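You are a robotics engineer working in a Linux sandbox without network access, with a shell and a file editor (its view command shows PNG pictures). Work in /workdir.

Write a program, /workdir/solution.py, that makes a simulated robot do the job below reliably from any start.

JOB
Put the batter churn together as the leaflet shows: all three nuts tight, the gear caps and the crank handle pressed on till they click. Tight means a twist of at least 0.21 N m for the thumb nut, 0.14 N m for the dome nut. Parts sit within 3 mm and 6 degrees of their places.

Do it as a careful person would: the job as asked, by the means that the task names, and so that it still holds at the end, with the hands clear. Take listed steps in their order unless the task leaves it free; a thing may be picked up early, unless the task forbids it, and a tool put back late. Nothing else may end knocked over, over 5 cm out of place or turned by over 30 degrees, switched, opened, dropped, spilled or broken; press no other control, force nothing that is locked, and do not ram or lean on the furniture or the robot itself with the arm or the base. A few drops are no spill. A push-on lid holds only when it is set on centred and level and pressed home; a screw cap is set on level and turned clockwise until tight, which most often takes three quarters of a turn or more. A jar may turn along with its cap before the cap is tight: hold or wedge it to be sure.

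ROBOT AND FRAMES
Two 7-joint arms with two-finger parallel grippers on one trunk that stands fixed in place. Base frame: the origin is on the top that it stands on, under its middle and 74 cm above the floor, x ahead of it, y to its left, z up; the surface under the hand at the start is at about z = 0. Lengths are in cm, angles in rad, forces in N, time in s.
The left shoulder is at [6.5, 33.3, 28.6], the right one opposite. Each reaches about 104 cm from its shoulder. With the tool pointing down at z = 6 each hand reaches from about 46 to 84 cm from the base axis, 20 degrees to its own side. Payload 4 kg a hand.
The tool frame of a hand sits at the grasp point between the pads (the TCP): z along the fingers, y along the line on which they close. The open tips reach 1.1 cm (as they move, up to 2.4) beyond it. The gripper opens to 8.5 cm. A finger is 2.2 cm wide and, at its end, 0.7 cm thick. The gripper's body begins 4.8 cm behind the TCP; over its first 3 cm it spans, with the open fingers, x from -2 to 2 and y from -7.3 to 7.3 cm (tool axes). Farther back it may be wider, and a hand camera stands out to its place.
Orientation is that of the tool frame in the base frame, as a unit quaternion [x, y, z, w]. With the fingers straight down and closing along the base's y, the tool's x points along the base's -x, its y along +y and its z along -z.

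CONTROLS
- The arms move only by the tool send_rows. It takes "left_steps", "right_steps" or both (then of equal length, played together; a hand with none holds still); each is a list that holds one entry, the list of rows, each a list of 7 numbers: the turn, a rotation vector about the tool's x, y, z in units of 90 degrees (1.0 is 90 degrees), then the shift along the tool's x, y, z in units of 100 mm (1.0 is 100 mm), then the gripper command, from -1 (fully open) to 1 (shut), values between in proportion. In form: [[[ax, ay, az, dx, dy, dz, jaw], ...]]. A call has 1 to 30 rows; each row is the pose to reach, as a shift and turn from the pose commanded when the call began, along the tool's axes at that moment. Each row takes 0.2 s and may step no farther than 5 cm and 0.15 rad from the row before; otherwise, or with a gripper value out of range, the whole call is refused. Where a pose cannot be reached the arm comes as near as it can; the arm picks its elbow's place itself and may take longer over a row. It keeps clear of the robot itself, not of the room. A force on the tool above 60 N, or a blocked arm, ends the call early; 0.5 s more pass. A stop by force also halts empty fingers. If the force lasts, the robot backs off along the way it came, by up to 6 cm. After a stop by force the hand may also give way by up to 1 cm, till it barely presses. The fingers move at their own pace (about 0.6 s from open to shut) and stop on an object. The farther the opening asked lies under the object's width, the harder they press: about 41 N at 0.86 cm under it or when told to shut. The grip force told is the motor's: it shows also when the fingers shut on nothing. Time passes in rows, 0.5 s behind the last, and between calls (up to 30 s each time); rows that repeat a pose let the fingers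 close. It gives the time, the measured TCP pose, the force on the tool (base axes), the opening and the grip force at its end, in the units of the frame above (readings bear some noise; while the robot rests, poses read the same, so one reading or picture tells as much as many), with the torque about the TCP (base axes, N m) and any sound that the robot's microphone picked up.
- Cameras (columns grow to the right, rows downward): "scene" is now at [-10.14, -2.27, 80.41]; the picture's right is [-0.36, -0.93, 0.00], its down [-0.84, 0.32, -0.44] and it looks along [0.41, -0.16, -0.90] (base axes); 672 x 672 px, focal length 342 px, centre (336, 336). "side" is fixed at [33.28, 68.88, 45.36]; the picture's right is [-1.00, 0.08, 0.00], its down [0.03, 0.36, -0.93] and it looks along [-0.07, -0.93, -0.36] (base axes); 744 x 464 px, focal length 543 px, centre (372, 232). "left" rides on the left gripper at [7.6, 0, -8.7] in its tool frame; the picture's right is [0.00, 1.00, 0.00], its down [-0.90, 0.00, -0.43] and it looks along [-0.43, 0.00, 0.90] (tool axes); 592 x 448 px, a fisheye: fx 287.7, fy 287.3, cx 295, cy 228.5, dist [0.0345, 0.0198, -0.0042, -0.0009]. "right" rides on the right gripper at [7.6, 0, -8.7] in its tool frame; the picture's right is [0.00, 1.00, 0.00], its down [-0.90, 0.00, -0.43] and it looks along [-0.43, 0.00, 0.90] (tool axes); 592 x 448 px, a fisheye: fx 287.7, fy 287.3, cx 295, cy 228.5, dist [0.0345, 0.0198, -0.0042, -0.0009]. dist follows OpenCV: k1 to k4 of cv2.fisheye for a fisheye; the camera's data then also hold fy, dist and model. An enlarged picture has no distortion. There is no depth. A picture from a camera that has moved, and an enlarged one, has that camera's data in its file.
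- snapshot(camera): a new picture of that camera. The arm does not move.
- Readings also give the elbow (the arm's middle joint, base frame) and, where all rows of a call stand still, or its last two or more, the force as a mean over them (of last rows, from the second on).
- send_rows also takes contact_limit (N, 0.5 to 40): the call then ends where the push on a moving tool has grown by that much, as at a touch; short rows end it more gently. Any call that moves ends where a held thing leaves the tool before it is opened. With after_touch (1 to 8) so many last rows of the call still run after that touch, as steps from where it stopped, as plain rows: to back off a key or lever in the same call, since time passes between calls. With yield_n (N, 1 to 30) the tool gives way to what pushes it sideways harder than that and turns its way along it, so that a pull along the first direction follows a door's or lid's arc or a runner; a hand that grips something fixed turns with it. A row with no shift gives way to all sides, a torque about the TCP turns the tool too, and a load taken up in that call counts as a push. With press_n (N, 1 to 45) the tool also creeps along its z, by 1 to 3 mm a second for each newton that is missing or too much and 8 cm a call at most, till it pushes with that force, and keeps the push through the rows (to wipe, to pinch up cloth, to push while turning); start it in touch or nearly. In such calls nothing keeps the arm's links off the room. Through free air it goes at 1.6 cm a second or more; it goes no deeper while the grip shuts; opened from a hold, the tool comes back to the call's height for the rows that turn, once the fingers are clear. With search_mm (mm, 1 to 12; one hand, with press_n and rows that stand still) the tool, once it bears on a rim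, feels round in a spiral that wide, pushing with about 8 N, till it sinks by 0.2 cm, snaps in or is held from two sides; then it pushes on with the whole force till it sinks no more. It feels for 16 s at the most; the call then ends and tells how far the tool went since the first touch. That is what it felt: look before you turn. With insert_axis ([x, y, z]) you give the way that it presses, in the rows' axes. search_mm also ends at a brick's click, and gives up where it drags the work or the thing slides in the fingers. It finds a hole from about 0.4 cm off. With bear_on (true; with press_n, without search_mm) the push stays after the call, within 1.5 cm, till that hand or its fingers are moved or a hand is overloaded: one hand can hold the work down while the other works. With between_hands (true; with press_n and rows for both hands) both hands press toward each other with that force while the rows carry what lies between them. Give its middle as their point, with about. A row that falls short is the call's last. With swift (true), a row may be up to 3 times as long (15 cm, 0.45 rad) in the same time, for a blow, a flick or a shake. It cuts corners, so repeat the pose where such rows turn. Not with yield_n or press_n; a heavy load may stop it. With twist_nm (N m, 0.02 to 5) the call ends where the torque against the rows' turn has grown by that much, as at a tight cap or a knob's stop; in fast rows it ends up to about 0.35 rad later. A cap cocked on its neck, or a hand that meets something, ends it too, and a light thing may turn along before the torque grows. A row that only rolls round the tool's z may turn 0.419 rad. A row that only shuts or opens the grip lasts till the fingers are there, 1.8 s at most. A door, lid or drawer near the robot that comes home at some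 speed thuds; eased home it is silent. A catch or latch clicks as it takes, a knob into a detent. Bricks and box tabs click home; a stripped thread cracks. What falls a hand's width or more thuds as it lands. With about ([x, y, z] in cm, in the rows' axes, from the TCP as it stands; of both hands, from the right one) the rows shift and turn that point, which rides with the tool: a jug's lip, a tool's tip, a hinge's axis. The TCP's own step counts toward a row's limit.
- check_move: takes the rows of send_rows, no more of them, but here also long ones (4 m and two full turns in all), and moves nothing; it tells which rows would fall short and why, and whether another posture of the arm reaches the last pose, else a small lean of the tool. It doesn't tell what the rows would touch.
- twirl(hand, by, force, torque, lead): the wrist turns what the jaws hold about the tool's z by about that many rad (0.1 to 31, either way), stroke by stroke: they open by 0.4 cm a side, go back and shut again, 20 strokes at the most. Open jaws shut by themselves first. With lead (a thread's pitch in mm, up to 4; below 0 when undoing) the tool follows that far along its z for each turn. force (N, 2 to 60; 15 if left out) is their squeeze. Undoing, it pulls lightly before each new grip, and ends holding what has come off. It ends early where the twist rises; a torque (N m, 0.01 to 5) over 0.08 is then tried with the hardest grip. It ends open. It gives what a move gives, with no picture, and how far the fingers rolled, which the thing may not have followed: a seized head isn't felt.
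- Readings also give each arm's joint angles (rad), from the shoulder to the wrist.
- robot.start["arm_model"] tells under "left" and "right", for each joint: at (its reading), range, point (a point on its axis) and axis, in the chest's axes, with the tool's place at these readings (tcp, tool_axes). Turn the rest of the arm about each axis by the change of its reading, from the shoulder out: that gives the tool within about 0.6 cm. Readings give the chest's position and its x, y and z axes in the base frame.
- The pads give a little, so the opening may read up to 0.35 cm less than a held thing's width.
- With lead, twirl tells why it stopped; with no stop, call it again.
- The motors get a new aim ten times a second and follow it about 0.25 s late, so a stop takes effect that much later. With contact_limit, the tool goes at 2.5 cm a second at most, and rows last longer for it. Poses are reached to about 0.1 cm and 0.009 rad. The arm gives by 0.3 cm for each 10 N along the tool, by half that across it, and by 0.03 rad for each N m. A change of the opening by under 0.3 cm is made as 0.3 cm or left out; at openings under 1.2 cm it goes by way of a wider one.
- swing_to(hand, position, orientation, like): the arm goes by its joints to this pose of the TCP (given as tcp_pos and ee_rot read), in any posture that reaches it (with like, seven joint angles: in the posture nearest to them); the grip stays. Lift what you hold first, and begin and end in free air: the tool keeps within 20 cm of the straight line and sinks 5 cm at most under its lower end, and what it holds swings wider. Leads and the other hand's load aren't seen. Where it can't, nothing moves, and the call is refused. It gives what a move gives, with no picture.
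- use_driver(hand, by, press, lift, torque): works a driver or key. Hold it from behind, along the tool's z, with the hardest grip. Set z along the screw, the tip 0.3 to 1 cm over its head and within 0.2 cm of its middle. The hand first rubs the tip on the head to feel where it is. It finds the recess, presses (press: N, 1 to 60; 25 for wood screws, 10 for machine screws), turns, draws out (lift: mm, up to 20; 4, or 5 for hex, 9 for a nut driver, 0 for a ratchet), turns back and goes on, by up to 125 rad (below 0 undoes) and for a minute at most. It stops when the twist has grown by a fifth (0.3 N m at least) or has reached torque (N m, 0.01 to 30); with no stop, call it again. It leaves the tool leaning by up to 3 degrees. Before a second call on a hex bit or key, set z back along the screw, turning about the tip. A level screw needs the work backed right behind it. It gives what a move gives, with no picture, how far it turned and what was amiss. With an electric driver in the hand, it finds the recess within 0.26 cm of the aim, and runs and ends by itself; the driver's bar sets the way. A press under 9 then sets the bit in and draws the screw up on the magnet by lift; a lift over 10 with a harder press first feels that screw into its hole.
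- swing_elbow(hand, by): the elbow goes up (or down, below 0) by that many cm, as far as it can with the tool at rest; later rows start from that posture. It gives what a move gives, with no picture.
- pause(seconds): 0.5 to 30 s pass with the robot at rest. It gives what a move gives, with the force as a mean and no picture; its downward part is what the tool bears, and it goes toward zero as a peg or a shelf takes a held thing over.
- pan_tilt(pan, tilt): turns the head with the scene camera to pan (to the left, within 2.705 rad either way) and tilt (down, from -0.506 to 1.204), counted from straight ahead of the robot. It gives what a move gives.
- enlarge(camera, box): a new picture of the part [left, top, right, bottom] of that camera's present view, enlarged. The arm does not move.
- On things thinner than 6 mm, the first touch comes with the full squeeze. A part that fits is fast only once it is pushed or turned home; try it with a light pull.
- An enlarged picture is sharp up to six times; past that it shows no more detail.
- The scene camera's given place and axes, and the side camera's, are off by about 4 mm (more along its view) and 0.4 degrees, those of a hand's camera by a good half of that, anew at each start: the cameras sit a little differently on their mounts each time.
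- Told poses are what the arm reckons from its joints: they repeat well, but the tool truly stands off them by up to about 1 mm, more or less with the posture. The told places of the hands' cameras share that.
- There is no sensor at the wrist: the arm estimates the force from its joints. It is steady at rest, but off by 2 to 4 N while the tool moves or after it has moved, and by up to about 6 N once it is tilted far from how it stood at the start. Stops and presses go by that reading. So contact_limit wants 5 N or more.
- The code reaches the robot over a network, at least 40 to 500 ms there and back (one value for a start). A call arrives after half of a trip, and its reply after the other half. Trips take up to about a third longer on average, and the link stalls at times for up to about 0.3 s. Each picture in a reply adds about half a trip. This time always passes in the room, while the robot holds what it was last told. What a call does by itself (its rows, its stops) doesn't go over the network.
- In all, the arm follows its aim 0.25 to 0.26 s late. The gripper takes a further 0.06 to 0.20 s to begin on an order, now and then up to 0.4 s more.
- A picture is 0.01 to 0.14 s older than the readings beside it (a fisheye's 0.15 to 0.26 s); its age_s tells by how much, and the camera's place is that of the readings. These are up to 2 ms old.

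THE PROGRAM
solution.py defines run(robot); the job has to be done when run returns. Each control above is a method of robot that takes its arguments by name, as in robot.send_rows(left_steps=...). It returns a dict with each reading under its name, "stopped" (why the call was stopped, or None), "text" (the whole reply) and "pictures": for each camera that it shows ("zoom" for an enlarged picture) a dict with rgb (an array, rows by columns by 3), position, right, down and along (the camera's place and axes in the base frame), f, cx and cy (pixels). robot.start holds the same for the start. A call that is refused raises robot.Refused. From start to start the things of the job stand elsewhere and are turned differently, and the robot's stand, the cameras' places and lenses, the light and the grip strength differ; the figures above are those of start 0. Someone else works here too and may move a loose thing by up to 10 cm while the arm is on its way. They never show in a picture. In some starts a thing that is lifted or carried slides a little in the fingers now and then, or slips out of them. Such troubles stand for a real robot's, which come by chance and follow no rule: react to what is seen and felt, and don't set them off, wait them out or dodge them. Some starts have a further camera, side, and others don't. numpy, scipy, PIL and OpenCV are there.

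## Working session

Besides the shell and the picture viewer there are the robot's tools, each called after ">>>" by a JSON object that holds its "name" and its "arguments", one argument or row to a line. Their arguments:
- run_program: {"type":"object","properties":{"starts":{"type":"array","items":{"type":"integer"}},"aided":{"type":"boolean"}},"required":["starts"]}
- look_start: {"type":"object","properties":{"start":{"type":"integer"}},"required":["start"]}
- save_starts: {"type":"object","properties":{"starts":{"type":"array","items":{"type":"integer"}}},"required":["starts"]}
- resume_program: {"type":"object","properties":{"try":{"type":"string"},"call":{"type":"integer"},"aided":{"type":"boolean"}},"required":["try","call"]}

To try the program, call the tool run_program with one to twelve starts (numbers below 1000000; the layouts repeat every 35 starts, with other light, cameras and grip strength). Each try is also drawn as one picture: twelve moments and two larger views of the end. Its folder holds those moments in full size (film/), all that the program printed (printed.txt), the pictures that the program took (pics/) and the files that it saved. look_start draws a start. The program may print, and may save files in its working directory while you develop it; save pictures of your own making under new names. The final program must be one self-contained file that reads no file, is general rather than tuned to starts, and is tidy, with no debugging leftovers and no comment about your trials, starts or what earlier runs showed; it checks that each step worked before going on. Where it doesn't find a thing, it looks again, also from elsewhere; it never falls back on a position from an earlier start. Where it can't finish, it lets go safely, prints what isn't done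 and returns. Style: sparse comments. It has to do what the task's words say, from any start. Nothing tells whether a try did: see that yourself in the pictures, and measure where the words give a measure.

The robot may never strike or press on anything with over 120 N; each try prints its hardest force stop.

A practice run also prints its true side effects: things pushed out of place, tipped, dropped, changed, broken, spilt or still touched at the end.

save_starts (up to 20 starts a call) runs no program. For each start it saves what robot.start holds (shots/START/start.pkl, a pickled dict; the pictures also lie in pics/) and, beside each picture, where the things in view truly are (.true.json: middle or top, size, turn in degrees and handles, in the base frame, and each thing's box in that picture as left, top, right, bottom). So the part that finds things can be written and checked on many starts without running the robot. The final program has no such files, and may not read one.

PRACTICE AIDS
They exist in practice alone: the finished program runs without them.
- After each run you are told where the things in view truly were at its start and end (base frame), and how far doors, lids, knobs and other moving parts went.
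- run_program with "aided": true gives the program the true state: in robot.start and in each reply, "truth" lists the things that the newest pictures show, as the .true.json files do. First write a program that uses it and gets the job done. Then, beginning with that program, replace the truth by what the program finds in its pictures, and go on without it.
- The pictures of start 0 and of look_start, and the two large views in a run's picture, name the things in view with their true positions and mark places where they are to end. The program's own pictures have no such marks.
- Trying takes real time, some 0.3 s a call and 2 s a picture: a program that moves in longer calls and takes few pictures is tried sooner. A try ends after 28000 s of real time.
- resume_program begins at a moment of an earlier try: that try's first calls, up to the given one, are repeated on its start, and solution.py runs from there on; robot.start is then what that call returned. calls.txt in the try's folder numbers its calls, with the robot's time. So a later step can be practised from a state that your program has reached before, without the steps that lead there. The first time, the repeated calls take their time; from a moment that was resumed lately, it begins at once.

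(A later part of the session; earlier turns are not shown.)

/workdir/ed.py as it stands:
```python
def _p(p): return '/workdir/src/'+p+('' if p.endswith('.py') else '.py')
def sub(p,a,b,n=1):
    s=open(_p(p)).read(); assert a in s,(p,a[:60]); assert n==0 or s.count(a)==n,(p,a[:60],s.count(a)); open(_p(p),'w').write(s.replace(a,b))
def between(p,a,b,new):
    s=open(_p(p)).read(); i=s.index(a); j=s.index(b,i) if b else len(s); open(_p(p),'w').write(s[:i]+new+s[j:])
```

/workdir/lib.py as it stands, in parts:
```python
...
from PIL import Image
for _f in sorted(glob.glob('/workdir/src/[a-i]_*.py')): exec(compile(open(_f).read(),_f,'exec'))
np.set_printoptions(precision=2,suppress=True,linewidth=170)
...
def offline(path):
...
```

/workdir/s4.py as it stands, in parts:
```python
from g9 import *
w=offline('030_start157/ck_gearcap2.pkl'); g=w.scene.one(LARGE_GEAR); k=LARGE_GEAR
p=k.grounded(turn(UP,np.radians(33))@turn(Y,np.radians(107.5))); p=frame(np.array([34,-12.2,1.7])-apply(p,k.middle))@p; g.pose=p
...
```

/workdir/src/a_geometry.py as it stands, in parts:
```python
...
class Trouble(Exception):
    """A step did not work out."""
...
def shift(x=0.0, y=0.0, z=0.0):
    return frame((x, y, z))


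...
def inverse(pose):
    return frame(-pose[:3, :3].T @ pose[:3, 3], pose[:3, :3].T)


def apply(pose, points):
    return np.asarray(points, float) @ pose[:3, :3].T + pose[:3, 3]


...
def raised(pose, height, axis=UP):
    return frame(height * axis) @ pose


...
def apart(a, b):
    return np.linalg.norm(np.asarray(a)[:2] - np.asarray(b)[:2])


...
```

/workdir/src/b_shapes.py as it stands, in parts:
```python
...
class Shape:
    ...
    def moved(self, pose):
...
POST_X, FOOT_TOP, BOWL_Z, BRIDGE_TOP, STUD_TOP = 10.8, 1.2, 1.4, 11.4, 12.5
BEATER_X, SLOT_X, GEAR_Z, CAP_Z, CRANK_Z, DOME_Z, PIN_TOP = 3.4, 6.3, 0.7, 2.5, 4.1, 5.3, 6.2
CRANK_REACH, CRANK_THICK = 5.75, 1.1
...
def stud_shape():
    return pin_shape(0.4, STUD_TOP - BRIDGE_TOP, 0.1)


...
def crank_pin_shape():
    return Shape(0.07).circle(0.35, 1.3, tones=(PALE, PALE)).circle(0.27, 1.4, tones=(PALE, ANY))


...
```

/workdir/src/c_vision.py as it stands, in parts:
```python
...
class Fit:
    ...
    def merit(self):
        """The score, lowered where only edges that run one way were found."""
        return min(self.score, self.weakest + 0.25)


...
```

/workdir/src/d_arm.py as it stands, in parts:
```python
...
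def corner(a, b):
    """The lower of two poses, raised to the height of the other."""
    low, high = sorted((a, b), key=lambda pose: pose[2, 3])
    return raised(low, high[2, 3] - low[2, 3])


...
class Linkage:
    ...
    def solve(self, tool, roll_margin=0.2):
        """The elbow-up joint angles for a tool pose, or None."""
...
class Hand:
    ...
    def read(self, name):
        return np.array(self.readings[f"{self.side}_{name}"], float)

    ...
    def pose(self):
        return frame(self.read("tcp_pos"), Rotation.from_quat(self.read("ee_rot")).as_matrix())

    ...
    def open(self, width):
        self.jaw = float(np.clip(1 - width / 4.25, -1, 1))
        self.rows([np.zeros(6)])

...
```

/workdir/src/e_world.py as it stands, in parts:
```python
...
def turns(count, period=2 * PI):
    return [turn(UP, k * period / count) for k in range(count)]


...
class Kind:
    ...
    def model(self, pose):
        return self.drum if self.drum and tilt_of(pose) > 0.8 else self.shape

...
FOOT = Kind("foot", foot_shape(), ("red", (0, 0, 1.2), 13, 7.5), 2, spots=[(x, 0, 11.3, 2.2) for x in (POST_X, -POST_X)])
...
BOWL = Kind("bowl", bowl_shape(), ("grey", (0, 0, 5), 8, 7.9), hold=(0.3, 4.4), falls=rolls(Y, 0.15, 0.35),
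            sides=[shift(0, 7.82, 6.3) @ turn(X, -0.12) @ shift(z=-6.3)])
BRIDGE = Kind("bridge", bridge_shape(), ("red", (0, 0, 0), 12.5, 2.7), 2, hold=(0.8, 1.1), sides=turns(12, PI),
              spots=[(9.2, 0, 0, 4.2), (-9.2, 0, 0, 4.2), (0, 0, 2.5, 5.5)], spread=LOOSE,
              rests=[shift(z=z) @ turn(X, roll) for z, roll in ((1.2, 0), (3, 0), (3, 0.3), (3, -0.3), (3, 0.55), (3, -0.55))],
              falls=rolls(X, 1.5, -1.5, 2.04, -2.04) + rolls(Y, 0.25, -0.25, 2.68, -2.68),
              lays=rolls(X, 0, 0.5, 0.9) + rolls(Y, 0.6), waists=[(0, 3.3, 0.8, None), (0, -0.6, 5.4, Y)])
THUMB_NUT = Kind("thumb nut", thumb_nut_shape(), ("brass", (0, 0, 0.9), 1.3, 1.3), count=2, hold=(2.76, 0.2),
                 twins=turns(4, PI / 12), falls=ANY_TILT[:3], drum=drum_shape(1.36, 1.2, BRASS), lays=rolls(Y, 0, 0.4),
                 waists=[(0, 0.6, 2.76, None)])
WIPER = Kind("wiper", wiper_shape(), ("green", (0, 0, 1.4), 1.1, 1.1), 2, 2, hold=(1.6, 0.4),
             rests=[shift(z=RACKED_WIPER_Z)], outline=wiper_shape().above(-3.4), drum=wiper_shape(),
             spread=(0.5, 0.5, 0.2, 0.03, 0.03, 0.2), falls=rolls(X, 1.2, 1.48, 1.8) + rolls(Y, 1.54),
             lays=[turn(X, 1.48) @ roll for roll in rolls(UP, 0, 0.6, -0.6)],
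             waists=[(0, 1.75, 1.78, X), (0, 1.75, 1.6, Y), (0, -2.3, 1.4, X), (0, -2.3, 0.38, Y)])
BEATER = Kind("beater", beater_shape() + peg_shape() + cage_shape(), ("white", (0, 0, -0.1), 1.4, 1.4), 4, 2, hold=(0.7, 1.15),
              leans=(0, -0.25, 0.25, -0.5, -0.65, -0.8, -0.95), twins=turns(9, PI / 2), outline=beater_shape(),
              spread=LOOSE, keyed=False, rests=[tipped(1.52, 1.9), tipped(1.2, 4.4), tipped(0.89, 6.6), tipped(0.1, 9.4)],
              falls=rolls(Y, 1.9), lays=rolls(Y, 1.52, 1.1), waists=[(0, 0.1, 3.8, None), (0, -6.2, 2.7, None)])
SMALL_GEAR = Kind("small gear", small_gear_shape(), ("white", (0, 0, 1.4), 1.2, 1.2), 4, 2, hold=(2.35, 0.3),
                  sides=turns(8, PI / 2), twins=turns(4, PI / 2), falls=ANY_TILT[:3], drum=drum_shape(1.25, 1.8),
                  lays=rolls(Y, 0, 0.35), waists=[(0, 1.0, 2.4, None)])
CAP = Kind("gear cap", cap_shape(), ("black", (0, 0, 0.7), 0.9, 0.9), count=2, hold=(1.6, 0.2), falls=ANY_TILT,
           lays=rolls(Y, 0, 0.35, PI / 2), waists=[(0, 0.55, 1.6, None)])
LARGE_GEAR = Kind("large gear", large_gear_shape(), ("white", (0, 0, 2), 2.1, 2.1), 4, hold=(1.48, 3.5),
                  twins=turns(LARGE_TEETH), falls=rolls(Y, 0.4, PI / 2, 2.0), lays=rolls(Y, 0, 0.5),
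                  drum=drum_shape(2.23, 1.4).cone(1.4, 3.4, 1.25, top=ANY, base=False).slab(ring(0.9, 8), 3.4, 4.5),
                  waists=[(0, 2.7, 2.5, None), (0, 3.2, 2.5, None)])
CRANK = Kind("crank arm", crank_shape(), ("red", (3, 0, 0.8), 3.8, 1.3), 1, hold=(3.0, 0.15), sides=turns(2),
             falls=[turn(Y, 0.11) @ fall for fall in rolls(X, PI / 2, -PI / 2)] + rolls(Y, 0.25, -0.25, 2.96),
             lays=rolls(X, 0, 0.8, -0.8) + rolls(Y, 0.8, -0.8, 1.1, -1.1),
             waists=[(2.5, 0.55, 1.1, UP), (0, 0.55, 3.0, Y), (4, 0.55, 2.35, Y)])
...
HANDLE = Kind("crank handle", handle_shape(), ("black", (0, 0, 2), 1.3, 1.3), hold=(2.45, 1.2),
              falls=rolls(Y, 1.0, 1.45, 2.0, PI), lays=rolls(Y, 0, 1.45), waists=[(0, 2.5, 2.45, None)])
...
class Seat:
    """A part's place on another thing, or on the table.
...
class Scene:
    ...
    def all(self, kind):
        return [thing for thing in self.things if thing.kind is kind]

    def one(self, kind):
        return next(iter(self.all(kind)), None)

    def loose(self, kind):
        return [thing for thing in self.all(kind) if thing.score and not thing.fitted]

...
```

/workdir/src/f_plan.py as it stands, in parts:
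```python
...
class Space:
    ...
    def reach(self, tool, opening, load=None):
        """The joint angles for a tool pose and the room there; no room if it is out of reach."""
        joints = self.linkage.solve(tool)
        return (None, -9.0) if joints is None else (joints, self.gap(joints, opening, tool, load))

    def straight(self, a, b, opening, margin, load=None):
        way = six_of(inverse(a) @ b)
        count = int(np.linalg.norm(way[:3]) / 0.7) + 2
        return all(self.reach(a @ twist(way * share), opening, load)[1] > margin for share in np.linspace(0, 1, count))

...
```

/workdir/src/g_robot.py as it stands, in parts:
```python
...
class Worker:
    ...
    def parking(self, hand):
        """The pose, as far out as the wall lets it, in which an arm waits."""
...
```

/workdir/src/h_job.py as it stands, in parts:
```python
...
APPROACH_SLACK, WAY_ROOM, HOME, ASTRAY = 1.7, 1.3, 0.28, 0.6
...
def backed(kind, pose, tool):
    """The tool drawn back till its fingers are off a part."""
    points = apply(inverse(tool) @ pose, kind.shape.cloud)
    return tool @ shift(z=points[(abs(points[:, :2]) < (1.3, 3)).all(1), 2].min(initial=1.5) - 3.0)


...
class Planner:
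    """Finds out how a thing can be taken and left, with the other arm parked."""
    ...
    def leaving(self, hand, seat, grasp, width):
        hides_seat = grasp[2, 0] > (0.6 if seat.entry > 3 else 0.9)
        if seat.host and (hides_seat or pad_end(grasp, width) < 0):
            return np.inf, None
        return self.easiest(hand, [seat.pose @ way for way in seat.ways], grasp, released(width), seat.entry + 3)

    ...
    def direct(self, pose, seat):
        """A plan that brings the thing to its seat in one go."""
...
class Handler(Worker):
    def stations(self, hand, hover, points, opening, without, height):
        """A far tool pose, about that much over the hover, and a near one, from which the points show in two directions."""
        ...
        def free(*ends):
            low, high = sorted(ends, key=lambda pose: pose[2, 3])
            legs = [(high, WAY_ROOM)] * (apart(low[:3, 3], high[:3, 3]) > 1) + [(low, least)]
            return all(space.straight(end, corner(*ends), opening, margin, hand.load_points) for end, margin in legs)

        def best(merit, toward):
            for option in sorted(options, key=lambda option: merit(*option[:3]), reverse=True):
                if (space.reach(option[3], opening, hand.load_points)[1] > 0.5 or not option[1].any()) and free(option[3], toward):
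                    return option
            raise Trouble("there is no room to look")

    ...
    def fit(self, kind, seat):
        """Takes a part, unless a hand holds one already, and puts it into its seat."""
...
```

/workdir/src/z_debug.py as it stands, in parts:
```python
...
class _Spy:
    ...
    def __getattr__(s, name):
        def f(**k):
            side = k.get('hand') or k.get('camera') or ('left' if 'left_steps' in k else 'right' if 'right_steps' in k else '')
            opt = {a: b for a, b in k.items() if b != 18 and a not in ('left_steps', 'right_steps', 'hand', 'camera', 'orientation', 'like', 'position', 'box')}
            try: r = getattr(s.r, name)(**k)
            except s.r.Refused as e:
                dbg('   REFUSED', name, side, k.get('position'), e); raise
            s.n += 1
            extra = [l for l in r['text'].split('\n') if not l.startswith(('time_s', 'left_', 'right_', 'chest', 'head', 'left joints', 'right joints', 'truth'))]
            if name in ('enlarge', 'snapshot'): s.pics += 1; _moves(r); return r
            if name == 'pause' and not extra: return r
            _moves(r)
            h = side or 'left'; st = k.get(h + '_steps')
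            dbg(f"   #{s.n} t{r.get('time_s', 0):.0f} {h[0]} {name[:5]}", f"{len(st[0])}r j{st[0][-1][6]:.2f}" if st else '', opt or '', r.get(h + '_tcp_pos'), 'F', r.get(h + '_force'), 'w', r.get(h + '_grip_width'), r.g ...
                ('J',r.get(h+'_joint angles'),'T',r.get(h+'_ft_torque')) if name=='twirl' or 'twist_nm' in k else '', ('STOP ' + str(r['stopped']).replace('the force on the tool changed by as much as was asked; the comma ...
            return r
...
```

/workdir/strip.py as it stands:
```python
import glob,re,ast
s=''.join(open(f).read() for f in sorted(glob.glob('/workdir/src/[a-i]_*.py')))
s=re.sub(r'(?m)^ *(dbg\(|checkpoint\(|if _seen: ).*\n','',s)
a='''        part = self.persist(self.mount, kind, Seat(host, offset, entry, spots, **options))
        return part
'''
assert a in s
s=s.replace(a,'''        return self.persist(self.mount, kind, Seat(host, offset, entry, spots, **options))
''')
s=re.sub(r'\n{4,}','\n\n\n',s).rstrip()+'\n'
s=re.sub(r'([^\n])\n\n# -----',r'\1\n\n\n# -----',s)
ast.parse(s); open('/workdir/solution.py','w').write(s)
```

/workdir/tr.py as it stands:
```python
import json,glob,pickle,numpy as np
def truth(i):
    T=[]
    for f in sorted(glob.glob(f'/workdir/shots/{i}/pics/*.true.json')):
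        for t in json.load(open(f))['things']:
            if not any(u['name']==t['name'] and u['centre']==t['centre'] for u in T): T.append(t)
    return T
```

View /workdir/runs/034_start26/film.png

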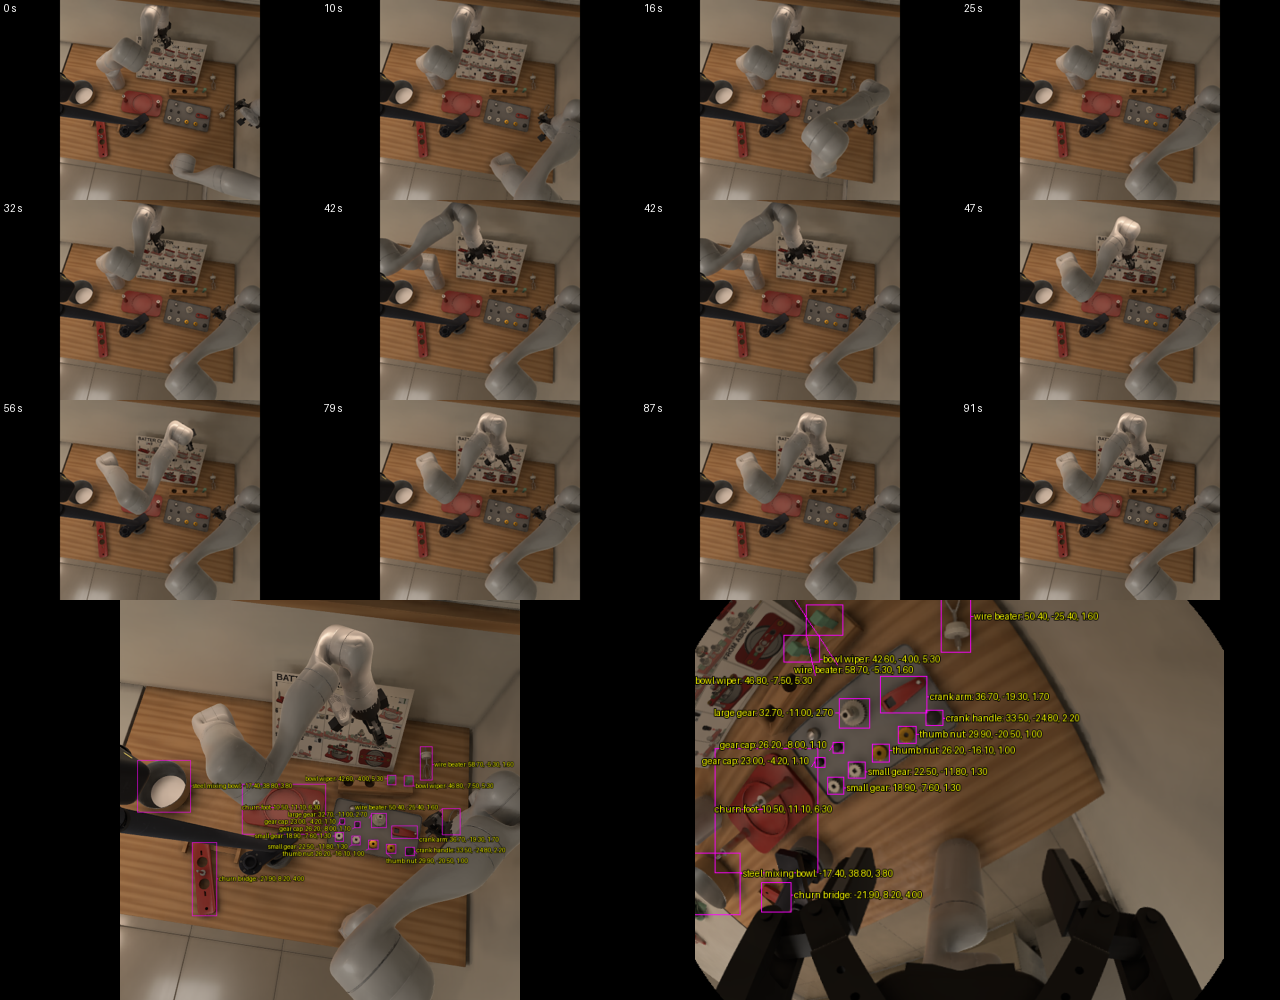

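```bash
cd /workdir; cat > k4.py <<'E'
import sys,glob,time
src=sys.argv[1]
exec(open('lib.py').read().replace('/workdir/src/',f'/workdir/{src}/'))
def test(run,ck,kind,mk):
    w=offline(f'{run}/ck_{ck}.pkl'); seat=mk(w.scene); t0=time.process_time()
    things=w.scene.loose(kind); plans=[p for p in (Planner(w,t).direct(t.pose,seat) for t in things) if p]
    if not plans: print(run,kind.name,'no direct'); return
    plan=min(plans,key=lambda p:p.cost); hand,thing=plan.hand,plan.thing
    hand.readings[hand.other.side+'_joint angles']=hand.other.linkage.solve(w.parking(hand.other))
    t0=time.process_time(); e=thing.pose; model=kind.model(e)
    marks = apply(e, (kind.outline if model is kind.shape else model).edges[::4, 0]); hov=backed(kind,e,e@plan.grasp)
    far,near=w.stations(hand,hov,marks,plan.width+APPROACH_SLACK,[thing],5.5)
    out=f"{run[4:]} {kind.name:10} pick {(far-hov)[:3,3]} {(near-hov)[:3,3]} {time.process_time()-t0:.1f}s"
    hand.load,hand.grip,hand.span=thing,inverse(plan.grasp),plan.width; t0=time.process_time()
    marks = seat.marks.edges[:, 0]
    marks = marks[(np.linalg.norm(marks[:, None] - seat.spots[:, :3], axis=-1) < 0.7 * seat.spots[:, 3]).any(1)]
    top = max(part.pose[2, 3] + part.kind.top for part in w.scene.things if part.fitted)
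    goal=Planner(w,thing).leaving(hand,seat,inverse(hand.grip),hand.span)[1]; hov=raised(goal,seat.entry+0.6,seat.axis)
    far,near=w.stations(hand,hov,apply(seat.pose, marks[::len(marks) // 40 + 1]),plan.width,[thing,seat.host],max(3, top + 1.5 - apply(hov, hand.load_points)[:, 2].min()))
    print(out,'| seat',(far-hov)[:3,3],(near-hov)[:3,3],f'{time.process_time()-t0:.1f}s',flush=True)
B=lambda s:s.one(BRIDGE); F=lambda s:s.one(FOOT); fit=lambda s,k:[t for t in s.all(k) if t.fitted]
np.set_printoptions(precision=1,suppress=True,formatter={'float':lambda v:f'{v:.1f}'})
for run in ('032_start176','032_start184','032_start193','032_start187'):
    test(run,'calib',BOWL,lambda s:Seat(F(s),shift(z=BOWL_Z),1.0,FOOT.spots-(0,0,BOWL_Z,0)))
    test(run,'bowl1',BRIDGE,lambda s:Seat(F(s),shift(z=BRIDGE_TOP),2.3,FOOT.spots-(0,0,BRIDGE_TOP,0)))
    test(run,'bridge1',THUMB_NUT,lambda s:Seat(B(s),shift(POST_X,0,0.8),0.35,[(0,0,-0.2,1.8)],stud_shape().moved(shift(z=-0.8))))
    test(run,'wiper1',WIPER,lambda s:Seat(B(s),shift(-SLOT_X),7.2,[(0,0,0,3)]))
    test(run,'beater1',BEATER,lambda s:Seat(B(s),shift(-BEATER_X),8.85,[(0,0,0,3.2)]))
    test(run,'beater2',SMALL_GEAR,lambda s:Seat(fit(s,BEATER)[0],shift(z=GEAR_Z),2.45,[(0,0,1.2,2.8)]))
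    test(run,'smallgear2',CAP,lambda s:Seat(fit(s,BEATER)[0],shift(z=CAP_Z),0.65,[(0,0,0.3,1.8)]))
    test(run,'gearcap2',LARGE_GEAR,lambda s:Seat(B(s),shift(z=GEAR_Z),5.5,[(0,0,4.5,2.5),(0,0,0,2.5)]))
    test(run,'largegear1',CRANK,lambda s:Seat(s.one(LARGE_GEAR),shift(z=CRANK_Z-GEAR_Z),2.1,[(0,0,0.5,3.2)],ways=turns(4)))
    test(run,'tight1d',HANDLE,lambda s:Seat(s.one(CRANK),shift(CRANK_REACH,0,CRANK_THICK),1.4,[(0,0,1.2,1.6)],marks=crank_pin_shape()))
E
export OMP_NUM_THREADS=1 OPENBLAS_NUM_THREADS=1; (timeout 200 python k4.py src > o1.txt 2>&1 &) ; timeout 200 python k4.py src_bak9 > o2.txt 2>&1; sleep 8; paste -d'\n' o2.txt o1.txt | cut -c6-150
```

```text
176 bowl       pick [3.5 -7.0 12.0] [0.0 0.0 0.0] 0.1s | seat [-3.5 3.5 12.0] [-7.0 -3.5 5.5] 0.3s
back (most recent call last):
176 bridge     pick [3.5 -7.0 5.5] [0.0 0.0 0.0] 0.1s | seat [-3.5 7.0 5.5] [-7.0 -3.5 3.0] 0.3s
e "/workdir/k4.py", line 24, in <module>
176 thumb nut  pick [-7.0 3.5 5.5] [0.0 0.0 0.0] 0.1s | seat [3.5 7.0 5.5] [-3.5 0.0 0.0] 0.3s
est(run,'calib',BOWL,lambda s:Seat(F(s),shift(z=BOWL_Z),1.0,FOOT.spots-(0,0,BOWL_Z,0)))
176 wiper      pick [-3.5 -7.0 5.5] [0.0 0.0 0.0] 0.1s | seat [7.0 3.5 8.5] [0.0 -3.5 0.0] 0.3s
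~~~^^^^^^^^^^^^^^^^^^^^^^^^^^^^^^^^^^^^^^^^^^^^^^^^^^^^^^^^^^^^^^^^^^^^^^^^^^^^^^^^^^^^
tart176 beater no direct
e "/workdir/k4.py", line 12, in test
176 small gear pick [-7.0 -3.5 8.5] [0.0 0.0 0.0] 0.1s | seat [3.5 -7.0 5.5] [0.0 0.0 3.0] 0.3s
ar,near=w.stations(hand,hov,marks,plan.width+APPROACH_SLACK,[thing],5.5)
176 gear cap   pick [-3.5 7.0 5.5] [0.0 0.0 0.0] 0.2s | seat [-3.5 7.0 5.5] [0.0 0.0 3.0] 0.5s
        ~~~~~~~~~~^^^^^^^^^^^^^^^^^^^^^^^^^^^^^^^^^^^^^^^^^^^^^^^^^^^^^^
176 large gear pick [-7.0 3.5 5.5] [0.0 0.0 0.0] 0.1s | seat [7.0 -3.5 3.0] [-3.5 0.0 0.0] 0.4s
e "/workdir/src/h_job.py", line 124, in stations
176 crank arm  pick [3.5 -7.0 5.5] [0.0 0.0 0.0] 0.1s | seat [0.0 -7.0 5.5] [0.0 0.0 1.5] 0.4s
ear = best(lambda seen, offset, sight: seen - 0.035 * np.linalg.norm(offset), hover)
176 crank handle pick [-3.5 7.0 5.5] [0.0 0.0 0.0] 0.1s | seat [3.5 7.0 3.0] [-3.5 0.0 0.0] 0.4s
e "/workdir/src/h_job.py", line 119, in best
184 bowl       pick [-3.5 -7.0 12.0] [0.0 0.0 0.0] 0.1s | seat [-3.5 3.5 12.0] [-7.0 -3.5 5.5] 0.3s
f (space.reach(option[3], opening, hand.load_points)[1] > 0.5 or not option[1].any()) and free(option[3], toward):
184 bridge     pick [7.0 -3.5 5.5] [0.0 0.0 0.0] 0.1s | seat [-3.5 7.0 3.0] [-3.5 0.0 0.0] 0.3s
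                                                                                          ~~~~^^^^^^^^^^^^^^^^^^^
184 thumb nut  pick [-7.0 3.5 8.5] [0.0 0.0 0.0] 0.1s | seat [-7.0 -3.5 8.5] [0.0 0.0 3.0] 0.3s
e "/workdir/src/h_job.py", line 114, in free
184 wiper      pick [-3.5 7.0 5.5] [0.0 0.0 0.0] 0.1s | seat [3.5 -7.0 8.5] [-3.5 0.0 0.0] 0.4s
egs = [(high, WAY_ROOM)] * (apart(low[:3, 3], high[:3, 3]) > 1) + [(low, least)]
184 beater     pick [-3.5 -7.0 5.5] [0.0 0.0 0.0] 0.2s | seat [7.0 0.0 3.0] [0.0 0.0 0.0] 0.4s
      ~~~~~~~~~~~~~~~~~~~^~~~~~~~~~~~~~~~~~~~~~~~~~~~~~~~~~~~~~
184 small gear pick [7.0 3.5 5.5] [0.0 0.0 0.0] 0.1s | seat [3.5 7.0 5.5] [-3.5 0.0 0.0] 0.3s
rror: can't multiply sequence by non-int of type 'numpy.bool'
184 gear cap   pick [-3.5 7.0 8.5] [0.0 0.0 0.0] 0.2s | seat [-3.5 7.0 5.5] [0.0 0.0 3.0] 0.4s

184 large gear pick [-7.0 -3.5 5.5] [0.0 0.0 0.0] 0.1s | seat [3.5 7.0 3.0] [-3.5 0.0 0.0] 0.4s

184 crank arm  pick [7.0 3.5 5.5] [0.0 0.0 0.0] 0.1s | seat [3.5 -7.0 5.5] [-3.5 0.0 1.5] 0.4s

184 crank handle pick [-3.5 7.0 5.5] [0.0 0.0 0.0] 0.1s | seat [-3.5 -7.0 3.0] [0.0 0.0 3.0] 0.4s

193 bowl       pick [3.5 -7.0 12.0] [0.0 0.0 1.5] 0.1s | seat [7.0 -3.5 12.0] [0.0 0.0 3.0] 0.5s

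193 bridge     pick [7.0 -3.5 5.5] [0.0 0.0 0.0] 0.1s | seat [-3.5 -7.0 3.0] [-3.5 0.0 0.0] 0.5s

193 thumb nut  pick [-7.0 0.0 5.5] [0.0 0.0 0.0] 0.1s | seat [-7.0 -3.5 8.5] [0.0 0.0 3.0] 0.3s

193 wiper      pick [-3.5 7.0 5.5] [0.0 0.0 0.0] 0.1s | seat [7.0 -3.5 8.5] [-3.5 0.0 0.0] 0.3s

tart193 beater no direct

193 small gear pick [0.0 7.0 5.5] [0.0 0.0 0.0] 0.1s | seat [3.5 -7.0 5.5] [-3.5 0.0 0.0] 0.5s

193 gear cap   pick [-7.0 3.5 5.5] [0.0 0.0 0.0] 0.4s | seat [0.0 7.0 5.5] [0.0 -3.5 0.0] 0.7s

193 large gear pick [-3.5 7.0 5.5] [0.0 0.0 0.0] 0.2s | seat [3.5 -7.0 3.0] [-3.5 0.0 0.0] 0.6s

193 crank arm  pick [-7.0 3.5 5.5] [0.0 0.0 0.0] 0.2s | seat [0.0 -7.0 3.0] [-3.5 3.5 0.0] 0.6s

193 crank handle pick [-3.5 7.0 5.5] [0.0 0.0 0.0] 0.1s | seat [-3.5 -7.0 3.0] [0.0 0.0 3.0] 0.6s

187 bowl       pick [0.0 -7.0 8.5] [0.0 0.0 0.0] 0.1s | seat [-3.5 -3.5 12.0] [0.0 0.0 0.0] 0.5s

187 bridge     pick [7.0 -3.5 8.5] [0.0 0.0 1.5] 0.3s | seat [-7.0 0.0 8.5] [7.0 -3.5 12.0] 0.5s

187 thumb nut  pick [-7.0 3.5 5.5] [0.0 0.0 0.0] 0.2s | seat [-7.0 3.5 8.5] [0.0 0.0 3.0] 0.4s

187 wiper      pick [3.5 -7.0 5.5] [0.0 0.0 0.0] 0.2s | seat [3.5 -7.0 8.5] [-3.5 0.0 0.0] 0.3s

tart187 beater no direct

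187 small gear pick [-7.0 3.5 5.5] [0.0 0.0 0.0] 0.1s | seat [-3.5 -7.0 5.5] [0.0 0.0 3.0] 0.3s

187 gear cap   pick [-7.0 3.5 5.5] [0.0 0.0 0.0] 0.1s | seat [3.5 -7.0 5.5] [0.0 0.0 3.0] 0.5s

187 large gear pick [-7.0 -3.5 5.5] [0.0 0.0 0.0] 0.1s | seat [7.0 -3.5 3.0] [-3.5 0.0 0.0] 0.4s

187 crank arm  pick [3.5 -7.0 5.5] [0.0 0.0 0.0] 0.1s | seat [-3.5 -7.0 3.0] [0.0 0.0 3.0] 0.4s

187 crank handle pick [-7.0 -3.5 8.5] [0.0 0.0 0.0] 0.1s | seat [-3.5 -7.0 3.0] [0.0 0.0 1.5] 0.4s
```

```bash
cd /workdir; cat > k3.py <<'E'
from ed import *
sub('h_job','''            legs = [(high, WAY_ROOM)] * (apart(low[:3, 3], high[:3, 3]) > 1) + [(low, least)]
''','''            legs = [(high, WAY_ROOM if apart(low[:3, 3], high[:3, 3]) > 1 else least), (low, least)]
''')
E
python k3.py; export OMP_NUM_THREADS=1 OPENBLAS_NUM_THREADS=1; timeout 200 python k4.py src > o1.txt 2>&1; paste -d'\n' o2.txt o1.txt | cut -c6-150 | awk 'NR%2==1{a=$0; ka=a; gsub(/[0-9.]+s/,"",ka); next} {kb=$0; gsub(/[0-9.]+s/,"",kb); if(ka!=kb){print a; print $0; print ""}}'; tail -3 o1.txt
```

```text
176 bowl       pick [3.5 -7.0 12.0] [0.0 0.0 0.0] 0.1s | seat [-3.5 3.5 12.0] [-7.0 -3.5 5.5] 0.3s
176 bowl       pick [3.5 -7.0 12.0] [0.0 0.0 0.0] 0.2s | seat [-3.5 3.5 12.0] [-7.0 0.0 12.0] 0.6s

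176 thumb nut  pick [-7.0 3.5 5.5] [0.0 0.0 0.0] 0.1s | seat [3.5 7.0 5.5] [-3.5 0.0 0.0] 0.3s
176 thumb nut  pick [-7.0 3.5 5.5] [0.0 0.0 0.0] 0.2s | seat [3.5 7.0 5.5] [-3.5 0.0 1.5] 0.5s

176 wiper      pick [-3.5 -7.0 5.5] [0.0 0.0 0.0] 0.1s | seat [7.0 3.5 8.5] [0.0 -3.5 0.0] 0.3s
176 wiper      pick [-3.5 -7.0 5.5] [0.0 0.0 0.0] 0.2s | seat [7.0 3.5 8.5] [0.0 -3.5 1.5] 0.6s

176 large gear pick [-7.0 3.5 5.5] [0.0 0.0 0.0] 0.1s | seat [7.0 -3.5 3.0] [-3.5 0.0 0.0] 0.4s
176 large gear pick [-7.0 3.5 5.5] [0.0 0.0 0.0] 0.2s | seat [7.0 -3.5 3.0] [-3.5 0.0 1.5] 0.7s

176 crank handle pick [-3.5 7.0 5.5] [0.0 0.0 0.0] 0.1s | seat [3.5 7.0 3.0] [-3.5 0.0 0.0] 0.4s
176 crank handle pick [-3.5 7.0 3.0] [0.0 0.0 0.0] 0.2s | seat [3.5 7.0 3.0] [-3.5 0.0 1.5] 0.7s

184 bowl       pick [-3.5 -7.0 12.0] [0.0 0.0 0.0] 0.1s | seat [-3.5 3.5 12.0] [-7.0 -3.5 5.5] 0.3s
184 bowl       pick [-3.5 -7.0 12.0] [0.0 0.0 0.0] 0.2s | seat [-7.0 -3.5 12.0] [-7.0 0.0 8.5] 0.6s

184 bridge     pick [7.0 -3.5 5.5] [0.0 0.0 0.0] 0.1s | seat [-3.5 7.0 3.0] [-3.5 0.0 0.0] 0.3s
184 bridge     pick [7.0 -3.5 5.5] [0.0 0.0 0.0] 0.2s | seat [-3.5 7.0 3.0] [-3.5 0.0 1.5] 0.5s

184 wiper      pick [-3.5 7.0 5.5] [0.0 0.0 0.0] 0.1s | seat [3.5 -7.0 8.5] [-3.5 0.0 0.0] 0.4s
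184 wiper      pick [-3.5 7.0 5.5] [0.0 0.0 0.0] 0.2s | seat [3.5 -7.0 8.5] [-3.5 0.0 1.5] 0.6s

184 small gear pick [7.0 3.5 5.5] [0.0 0.0 0.0] 0.1s | seat [3.5 7.0 5.5] [-3.5 0.0 0.0] 0.3s
184 small gear pick [0.0 0.0 3.0] [0.0 0.0 0.0] 0.5s | seat [3.5 7.0 5.5] [-3.5 0.0 1.5] 0.6s

184 gear cap   pick [-3.5 7.0 8.5] [0.0 0.0 0.0] 0.2s | seat [-3.5 7.0 5.5] [0.0 0.0 3.0] 0.4s
184 gear cap   pick [0.0 7.0 8.5] [0.0 0.0 0.0] 0.3s | seat [-3.5 7.0 5.5] [0.0 0.0 3.0] 0.5s

184 large gear pick [-7.0 -3.5 5.5] [0.0 0.0 0.0] 0.1s | seat [3.5 7.0 3.0] [-3.5 0.0 0.0] 0.4s
184 large gear pick [-7.0 -3.5 5.5] [0.0 0.0 0.0] 0.1s | seat [3.5 7.0 3.0] [-3.5 0.0 1.5] 0.5s

193 bridge     pick [7.0 -3.5 5.5] [0.0 0.0 0.0] 0.1s | seat [-3.5 -7.0 3.0] [-3.5 0.0 0.0] 0.5s
193 bridge     pick [7.0 -3.5 5.5] [0.0 0.0 0.0] 0.1s | seat [-3.5 -7.0 3.0] [-3.5 0.0 1.5] 0.4s

193 wiper      pick [-3.5 7.0 5.5] [0.0 0.0 0.0] 0.1s | seat [7.0 -3.5 8.5] [-3.5 0.0 0.0] 0.3s
193 wiper      pick [-3.5 7.0 5.5] [0.0 0.0 0.0] 0.1s | seat [7.0 -3.5 8.5] [-3.5 0.0 1.5] 0.4s

193 small gear pick [0.0 7.0 5.5] [0.0 0.0 0.0] 0.1s | seat [3.5 -7.0 5.5] [-3.5 0.0 0.0] 0.5s
193 small gear pick [0.0 7.0 5.5] [0.0 0.0 0.0] 0.2s | seat [3.5 -7.0 5.5] [-3.5 0.0 1.5] 0.4s

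193 gear cap   pick [-7.0 3.5 5.5] [0.0 0.0 0.0] 0.4s | seat [0.0 7.0 5.5] [0.0 -3.5 0.0] 0.7s
193 gear cap   pick [-3.5 7.0 5.5] [0.0 0.0 0.0] 0.3s | seat [7.0 3.5 5.5] [-3.5 0.0 1.5] 0.5s

193 large gear pick [-3.5 7.0 5.5] [0.0 0.0 0.0] 0.2s | seat [3.5 -7.0 3.0] [-3.5 0.0 0.0] 0.6s
193 large gear pick [-3.5 7.0 5.5] [0.0 0.0 0.0] 0.1s | seat [3.5 -7.0 3.0] [-3.5 0.0 1.5] 0.5s

193 crank arm  pick [-7.0 3.5 5.5] [0.0 0.0 0.0] 0.2s | seat [0.0 -7.0 3.0] [-3.5 3.5 0.0] 0.6s
193 crank arm  pick [-7.0 3.5 5.5] [0.0 0.0 0.0] 0.1s | seat [0.0 -7.0 3.0] [-3.5 3.5 1.5] 0.5s

187 thumb nut  pick [-7.0 3.5 5.5] [0.0 0.0 0.0] 0.2s | seat [-7.0 3.5 8.5] [0.0 0.0 3.0] 0.4s
187 thumb nut  pick [0.0 0.0 8.5] [0.0 0.0 0.0] 0.6s | seat [-7.0 3.5 8.5] [0.0 0.0 3.0] 0.3s

187 wiper      pick [3.5 -7.0 5.5] [0.0 0.0 0.0] 0.2s | seat [3.5 -7.0 8.5] [-3.5 0.0 0.0] 0.3s
187 wiper      pick [3.5 -7.0 5.5] [0.0 0.0 0.0] 0.1s | seat [7.0 -3.5 8.5] [-3.5 0.0 1.5] 0.4s

187 large gear pick [-7.0 -3.5 5.5] [0.0 0.0 0.0] 0.1s | seat [7.0 -3.5 3.0] [-3.5 0.0 0.0] 0.4s
187 large gear pick [-7.0 -3.5 5.5] [0.0 0.0 0.0] 0.1s | seat [7.0 -3.5 3.0] [-3.5 0.0 1.5] 0.5s

start187 large gear pick [-7.0 -3.5 5.5] [0.0 0.0 0.0] 0.1s | seat [7.0 -3.5 3.0] [-3.5 0.0 1.5] 0.5s
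start187 crank arm  pick [3.5 -7.0 5.5] [0.0 0.0 0.0] 0.1s | seat [-3.5 -7.0 3.0] [0.0 0.0 3.0] 0.4s
start187 crank handle pick [-7.0 -3.5 8.5] [0.0 0.0 0.0] 0.1s | seat [-3.5 -7.0 3.0] [0.0 0.0 1.5] 0.4s
```

```bash
cd /workdir; cat > k3.py <<'E'
from ed import *
between('h_job','        def free(*ends):','        least = min(0.3','''        def best(merit, toward):
            wanted = np.clip(space.reach(raised(toward, 5.5), opening, hand.load_points)[1] - 0.15, least, WAY_ROOM)
            for option in sorted(options, key=lambda option: merit(*option[:3]), reverse=True):
                low, high = sorted((option[3], toward), key=lambda pose: pose[2, 3])
                legs = [(high, wanted if apart(low[:3, 3], high[:3, 3]) > 1 else least), (low, least)]
                if all(space.straight(end, corner(low, high), opening, margin, hand.load_points) for end, margin in legs):
                    return option
            raise Trouble("there is no room to look")

''')
E
python k3.py; export OMP_NUM_THREADS=1 OPENBLAS_NUM_THREADS=1; timeout 200 python k4.py src > o1.txt 2>&1; paste -d'\n' o2.txt o1.txt | cut -c6-150 | awk 'NR%2==1{a=$0; ka=a; gsub(/[0-9.]+s/,"",ka); next} {kb=$0; gsub(/[0-9.]+s/,"",kb); if(ka!=kb){print $0}}'; sed -n '/def stations/,/def sight/p' src/h_job.py
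```

```text
176 bowl       pick [3.5 -7.0 12.0] [0.0 0.0 0.0] 0.2s | seat [-3.5 3.5 12.0] [-7.0 0.0 12.0] 0.6s
176 thumb nut  pick [-7.0 3.5 5.5] [0.0 0.0 0.0] 0.2s | seat [3.5 7.0 5.5] [-3.5 0.0 1.5] 0.4s
176 wiper      pick [-3.5 -7.0 5.5] [0.0 0.0 0.0] 0.1s | seat [7.0 3.5 8.5] [0.0 -3.5 1.5] 0.5s
176 large gear pick [-7.0 3.5 5.5] [0.0 0.0 0.0] 0.1s | seat [7.0 -3.5 3.0] [-3.5 0.0 1.5] 0.5s
176 crank handle pick [-3.5 7.0 5.5] [0.0 0.0 0.0] 0.1s | seat [3.5 7.0 3.0] [-3.5 0.0 1.5] 0.5s
184 bowl       pick [-3.5 -7.0 12.0] [0.0 0.0 0.0] 0.1s | seat [-7.0 -3.5 12.0] [-7.0 0.0 8.5] 0.4s
184 bridge     pick [7.0 -3.5 5.5] [0.0 0.0 0.0] 0.1s | seat [-3.5 7.0 3.0] [-3.5 0.0 1.5] 0.4s
184 wiper      pick [-3.5 7.0 5.5] [0.0 0.0 0.0] 0.1s | seat [3.5 -7.0 8.5] [-3.5 0.0 1.5] 0.4s
184 small gear pick [3.5 7.0 3.0] [0.0 0.0 0.0] 0.3s | seat [3.5 7.0 5.5] [-3.5 0.0 1.5] 0.4s
184 gear cap   pick [0.0 7.0 8.5] [0.0 0.0 0.0] 0.3s | seat [-3.5 7.0 5.5] [0.0 0.0 3.0] 0.6s
184 large gear pick [-7.0 -3.5 5.5] [0.0 0.0 0.0] 0.1s | seat [3.5 7.0 3.0] [-3.5 0.0 1.5] 0.5s
193 bridge     pick [7.0 -3.5 5.5] [0.0 0.0 0.0] 0.1s | seat [-3.5 -7.0 3.0] [-3.5 0.0 1.5] 0.4s
193 wiper      pick [-3.5 7.0 5.5] [0.0 0.0 0.0] 0.1s | seat [7.0 -3.5 8.5] [-3.5 0.0 1.5] 0.4s
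193 small gear pick [0.0 7.0 5.5] [0.0 0.0 0.0] 0.2s | seat [3.5 -7.0 5.5] [-3.5 0.0 1.5] 0.4s
193 gear cap   pick [-3.5 7.0 5.5] [0.0 0.0 0.0] 0.3s | seat [7.0 3.5 5.5] [-3.5 0.0 1.5] 0.5s
193 large gear pick [-3.5 7.0 5.5] [0.0 0.0 0.0] 0.1s | seat [3.5 -7.0 3.0] [-3.5 0.0 1.5] 0.5s
193 crank arm  pick [-7.0 3.5 5.5] [0.0 0.0 0.0] 0.2s | seat [0.0 -7.0 3.0] [-3.5 3.5 1.5] 0.7s
187 wiper      pick [3.5 -7.0 5.5] [0.0 0.0 0.0] 0.2s | seat [7.0 -3.5 8.5] [-3.5 0.0 1.5] 0.6s
187 large gear pick [-7.0 -3.5 5.5] [0.0 0.0 0.0] 0.2s | seat [7.0 -3.5 3.0] [-3.5 0.0 1.5] 0.5s
    def stations(self, hand, hover, points, opening, without, height):
        """A far tool pose, about that much over the hover, and a near one, from which the points show in two directions."""
        space, cover, middle = Space(self.scene, hand), self.scene.cover(without, points.mean(0)), points.mean(0)
        screen = finger_shape(opening) + (hand.load.kind.shape.moved(hand.grip) if hand.load else Shape())
        eye, options = hand.mount[:3, 3], []
        for offset in OFFSETS:
            pose = frame(offset) @ hover
            local = apply(inverse(pose), points)
            seen = hand.lens.shows(local, 25) & ~screen.hides(local, eye, -0.1) & ~cover.hides(points, apply(pose, eye))
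            options.append((seen.mean() + 0.3 * self.chance(), offset, unit(apply(pose, eye) - middle), pose))

        def best(merit, toward):
            wanted = np.clip(space.reach(raised(toward, 5.5), opening, hand.load_points)[1] - 0.15, least, WAY_ROOM)
            for option in sorted(options, key=lambda option: merit(*option[:3]), reverse=True):
                low, high = sorted((option[3], toward), key=lambda pose: pose[2, 3])
                legs = [(high, wanted if apart(low[:3, 3], high[:3, 3]) > 1 else least), (low, least)]
                if all(space.straight(end, corner(low, high), opening, margin, hand.load_points) for end, margin in legs):
                    return option
            raise Trouble("there is no room to look")

        least = min(0.3, space.reach(hover, opening, hand.load_points)[1] - 0.1)
        near = best(lambda seen, offset, sight: seen - 0.035 * np.linalg.norm(offset), hover)
        far = best(lambda seen, offset, sight: seen + min(np.arccos(min(1, sight @ near[2])), 0.6) + 0.3 * sight[2]
                   + 0.12 * min(offset[2], height) - 0.015 * np.linalg.norm(offset), near[3])
        return far[3], near[3]

    def sight(self, plan):
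```

```bash
cd /workdir; cp -r src src_bak10; python strip.py; cp solution.py final_v3.py; python -m pyflakes solution.py 2>/dev/null; python -c "
import ast;ast.parse(open('solution.py').read())"; awk 'length>130' solution.py; diff final_v2.py solution.py
```

```text
374c374,375
<         shape.cloud = np.concatenate([shape.cloud, bends])
---
>     radii, heights = np.array(wire[::-1]).T
>     shape.cloud = np.concatenate([lifted(ring(np.interp(z, heights, radii), 12), z) for z in np.linspace(-8.8, -3.6, 13)])
730a732,737
> def corner(a, b):
>     """The lower of two poses, raised to the height of the other."""
>     low, high = sorted((a, b), key=lambda pose: pose[2, 3])
>     return raised(low, high[2, 3] - low[2, 3])
> 
> 
867a875,880
>     def cross(self, target):
>         """Goes to a pose near by, keeping high for the sideways part of the way."""
>         if apart(self.aim[:3, 3], target[:3, 3]) > 1.5 and abs(self.aim[2, 3] - target[2, 3]) > 1:
>             self.move(corner(self.aim, target))
>         self.move(target)
> 
1400c1413
<     def straight(self, a, b, opening, load=None):
---
>     def straight(self, a, b, opening, margin, load=None):
1402,1403c1415,1416
<         count = int(np.linalg.norm(way[:3]) / 1.5) + 2
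<         return min(self.reach(a @ twist(way * share), opening, load)[1] for share in np.linspace(0, 1, count))
---
>         count = int(np.linalg.norm(way[:3]) / 0.7) + 2
>         return all(self.reach(a @ twist(way * share), opening, load)[1] > margin for share in np.linspace(0, 1, count))
1626c1639
< APPROACH_SLACK, HOME, ASTRAY = 1.7, 0.28, 0.6
---
> APPROACH_SLACK, WAY_ROOM, HOME, ASTRAY = 1.7, 1.3, 0.28, 0.6
1733a1747
>             wanted = np.clip(space.reach(raised(toward, 5.5), opening, hand.load_points)[1] - 0.15, least, WAY_ROOM)
1735,1737c1749,1752
<                 if space.reach(option[3], opening, hand.load_points)[1] > 0.5 or not option[1].any():
<                     if space.straight(option[3], toward, opening, hand.load_points) > least:
<                         return option
---
>                 low, high = sorted((option[3], toward), key=lambda pose: pose[2, 3])
>                 legs = [(high, wanted if apart(low[:3, 3], high[:3, 3]) > 1 else least), (low, least)]
>                 if all(space.straight(end, corner(low, high), opening, margin, hand.load_points) for end, margin in legs):
>                     return option
1763c1778
<             hand.move(frame(fit.pose[:3, 3] - expected[:3, 3]) @ near)
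---
>             hand.cross(frame(fit.pose[:3, 3] - expected[:3, 3]) @ near)
1779c1794
<         hand.move(backed(thing.kind, thing.pose, tool))
---
>         hand.cross(backed(thing.kind, thing.pose, tool))
1909c1924
<             hand.move(frame(place[:3, 3] - before[:3, 3]) @ near)
---
>             hand.cross(frame(place[:3, 3] - before[:3, 3]) @ near)
1917c1932
<                 hand.move(raised(goal, seat.entry + 0.6, seat.axis))
---
>                 hand.cross(raised(goal, seat.entry + 0.6, seat.axis))
2026c2041
<             if all(spaces[hand].straight(tool, frame(step) @ tool, 0) > 0.05 for step in (way, 6 * UP)):
---
>             if all(spaces[hand].straight(tool, frame(step) @ tool, 0, 0.05) for step in (way, 6 * UP)):
2028c2043
<                 hand.move(raised(tool, 1.0))
---
>                 hand.cross(raised(tool, 1.0))
```

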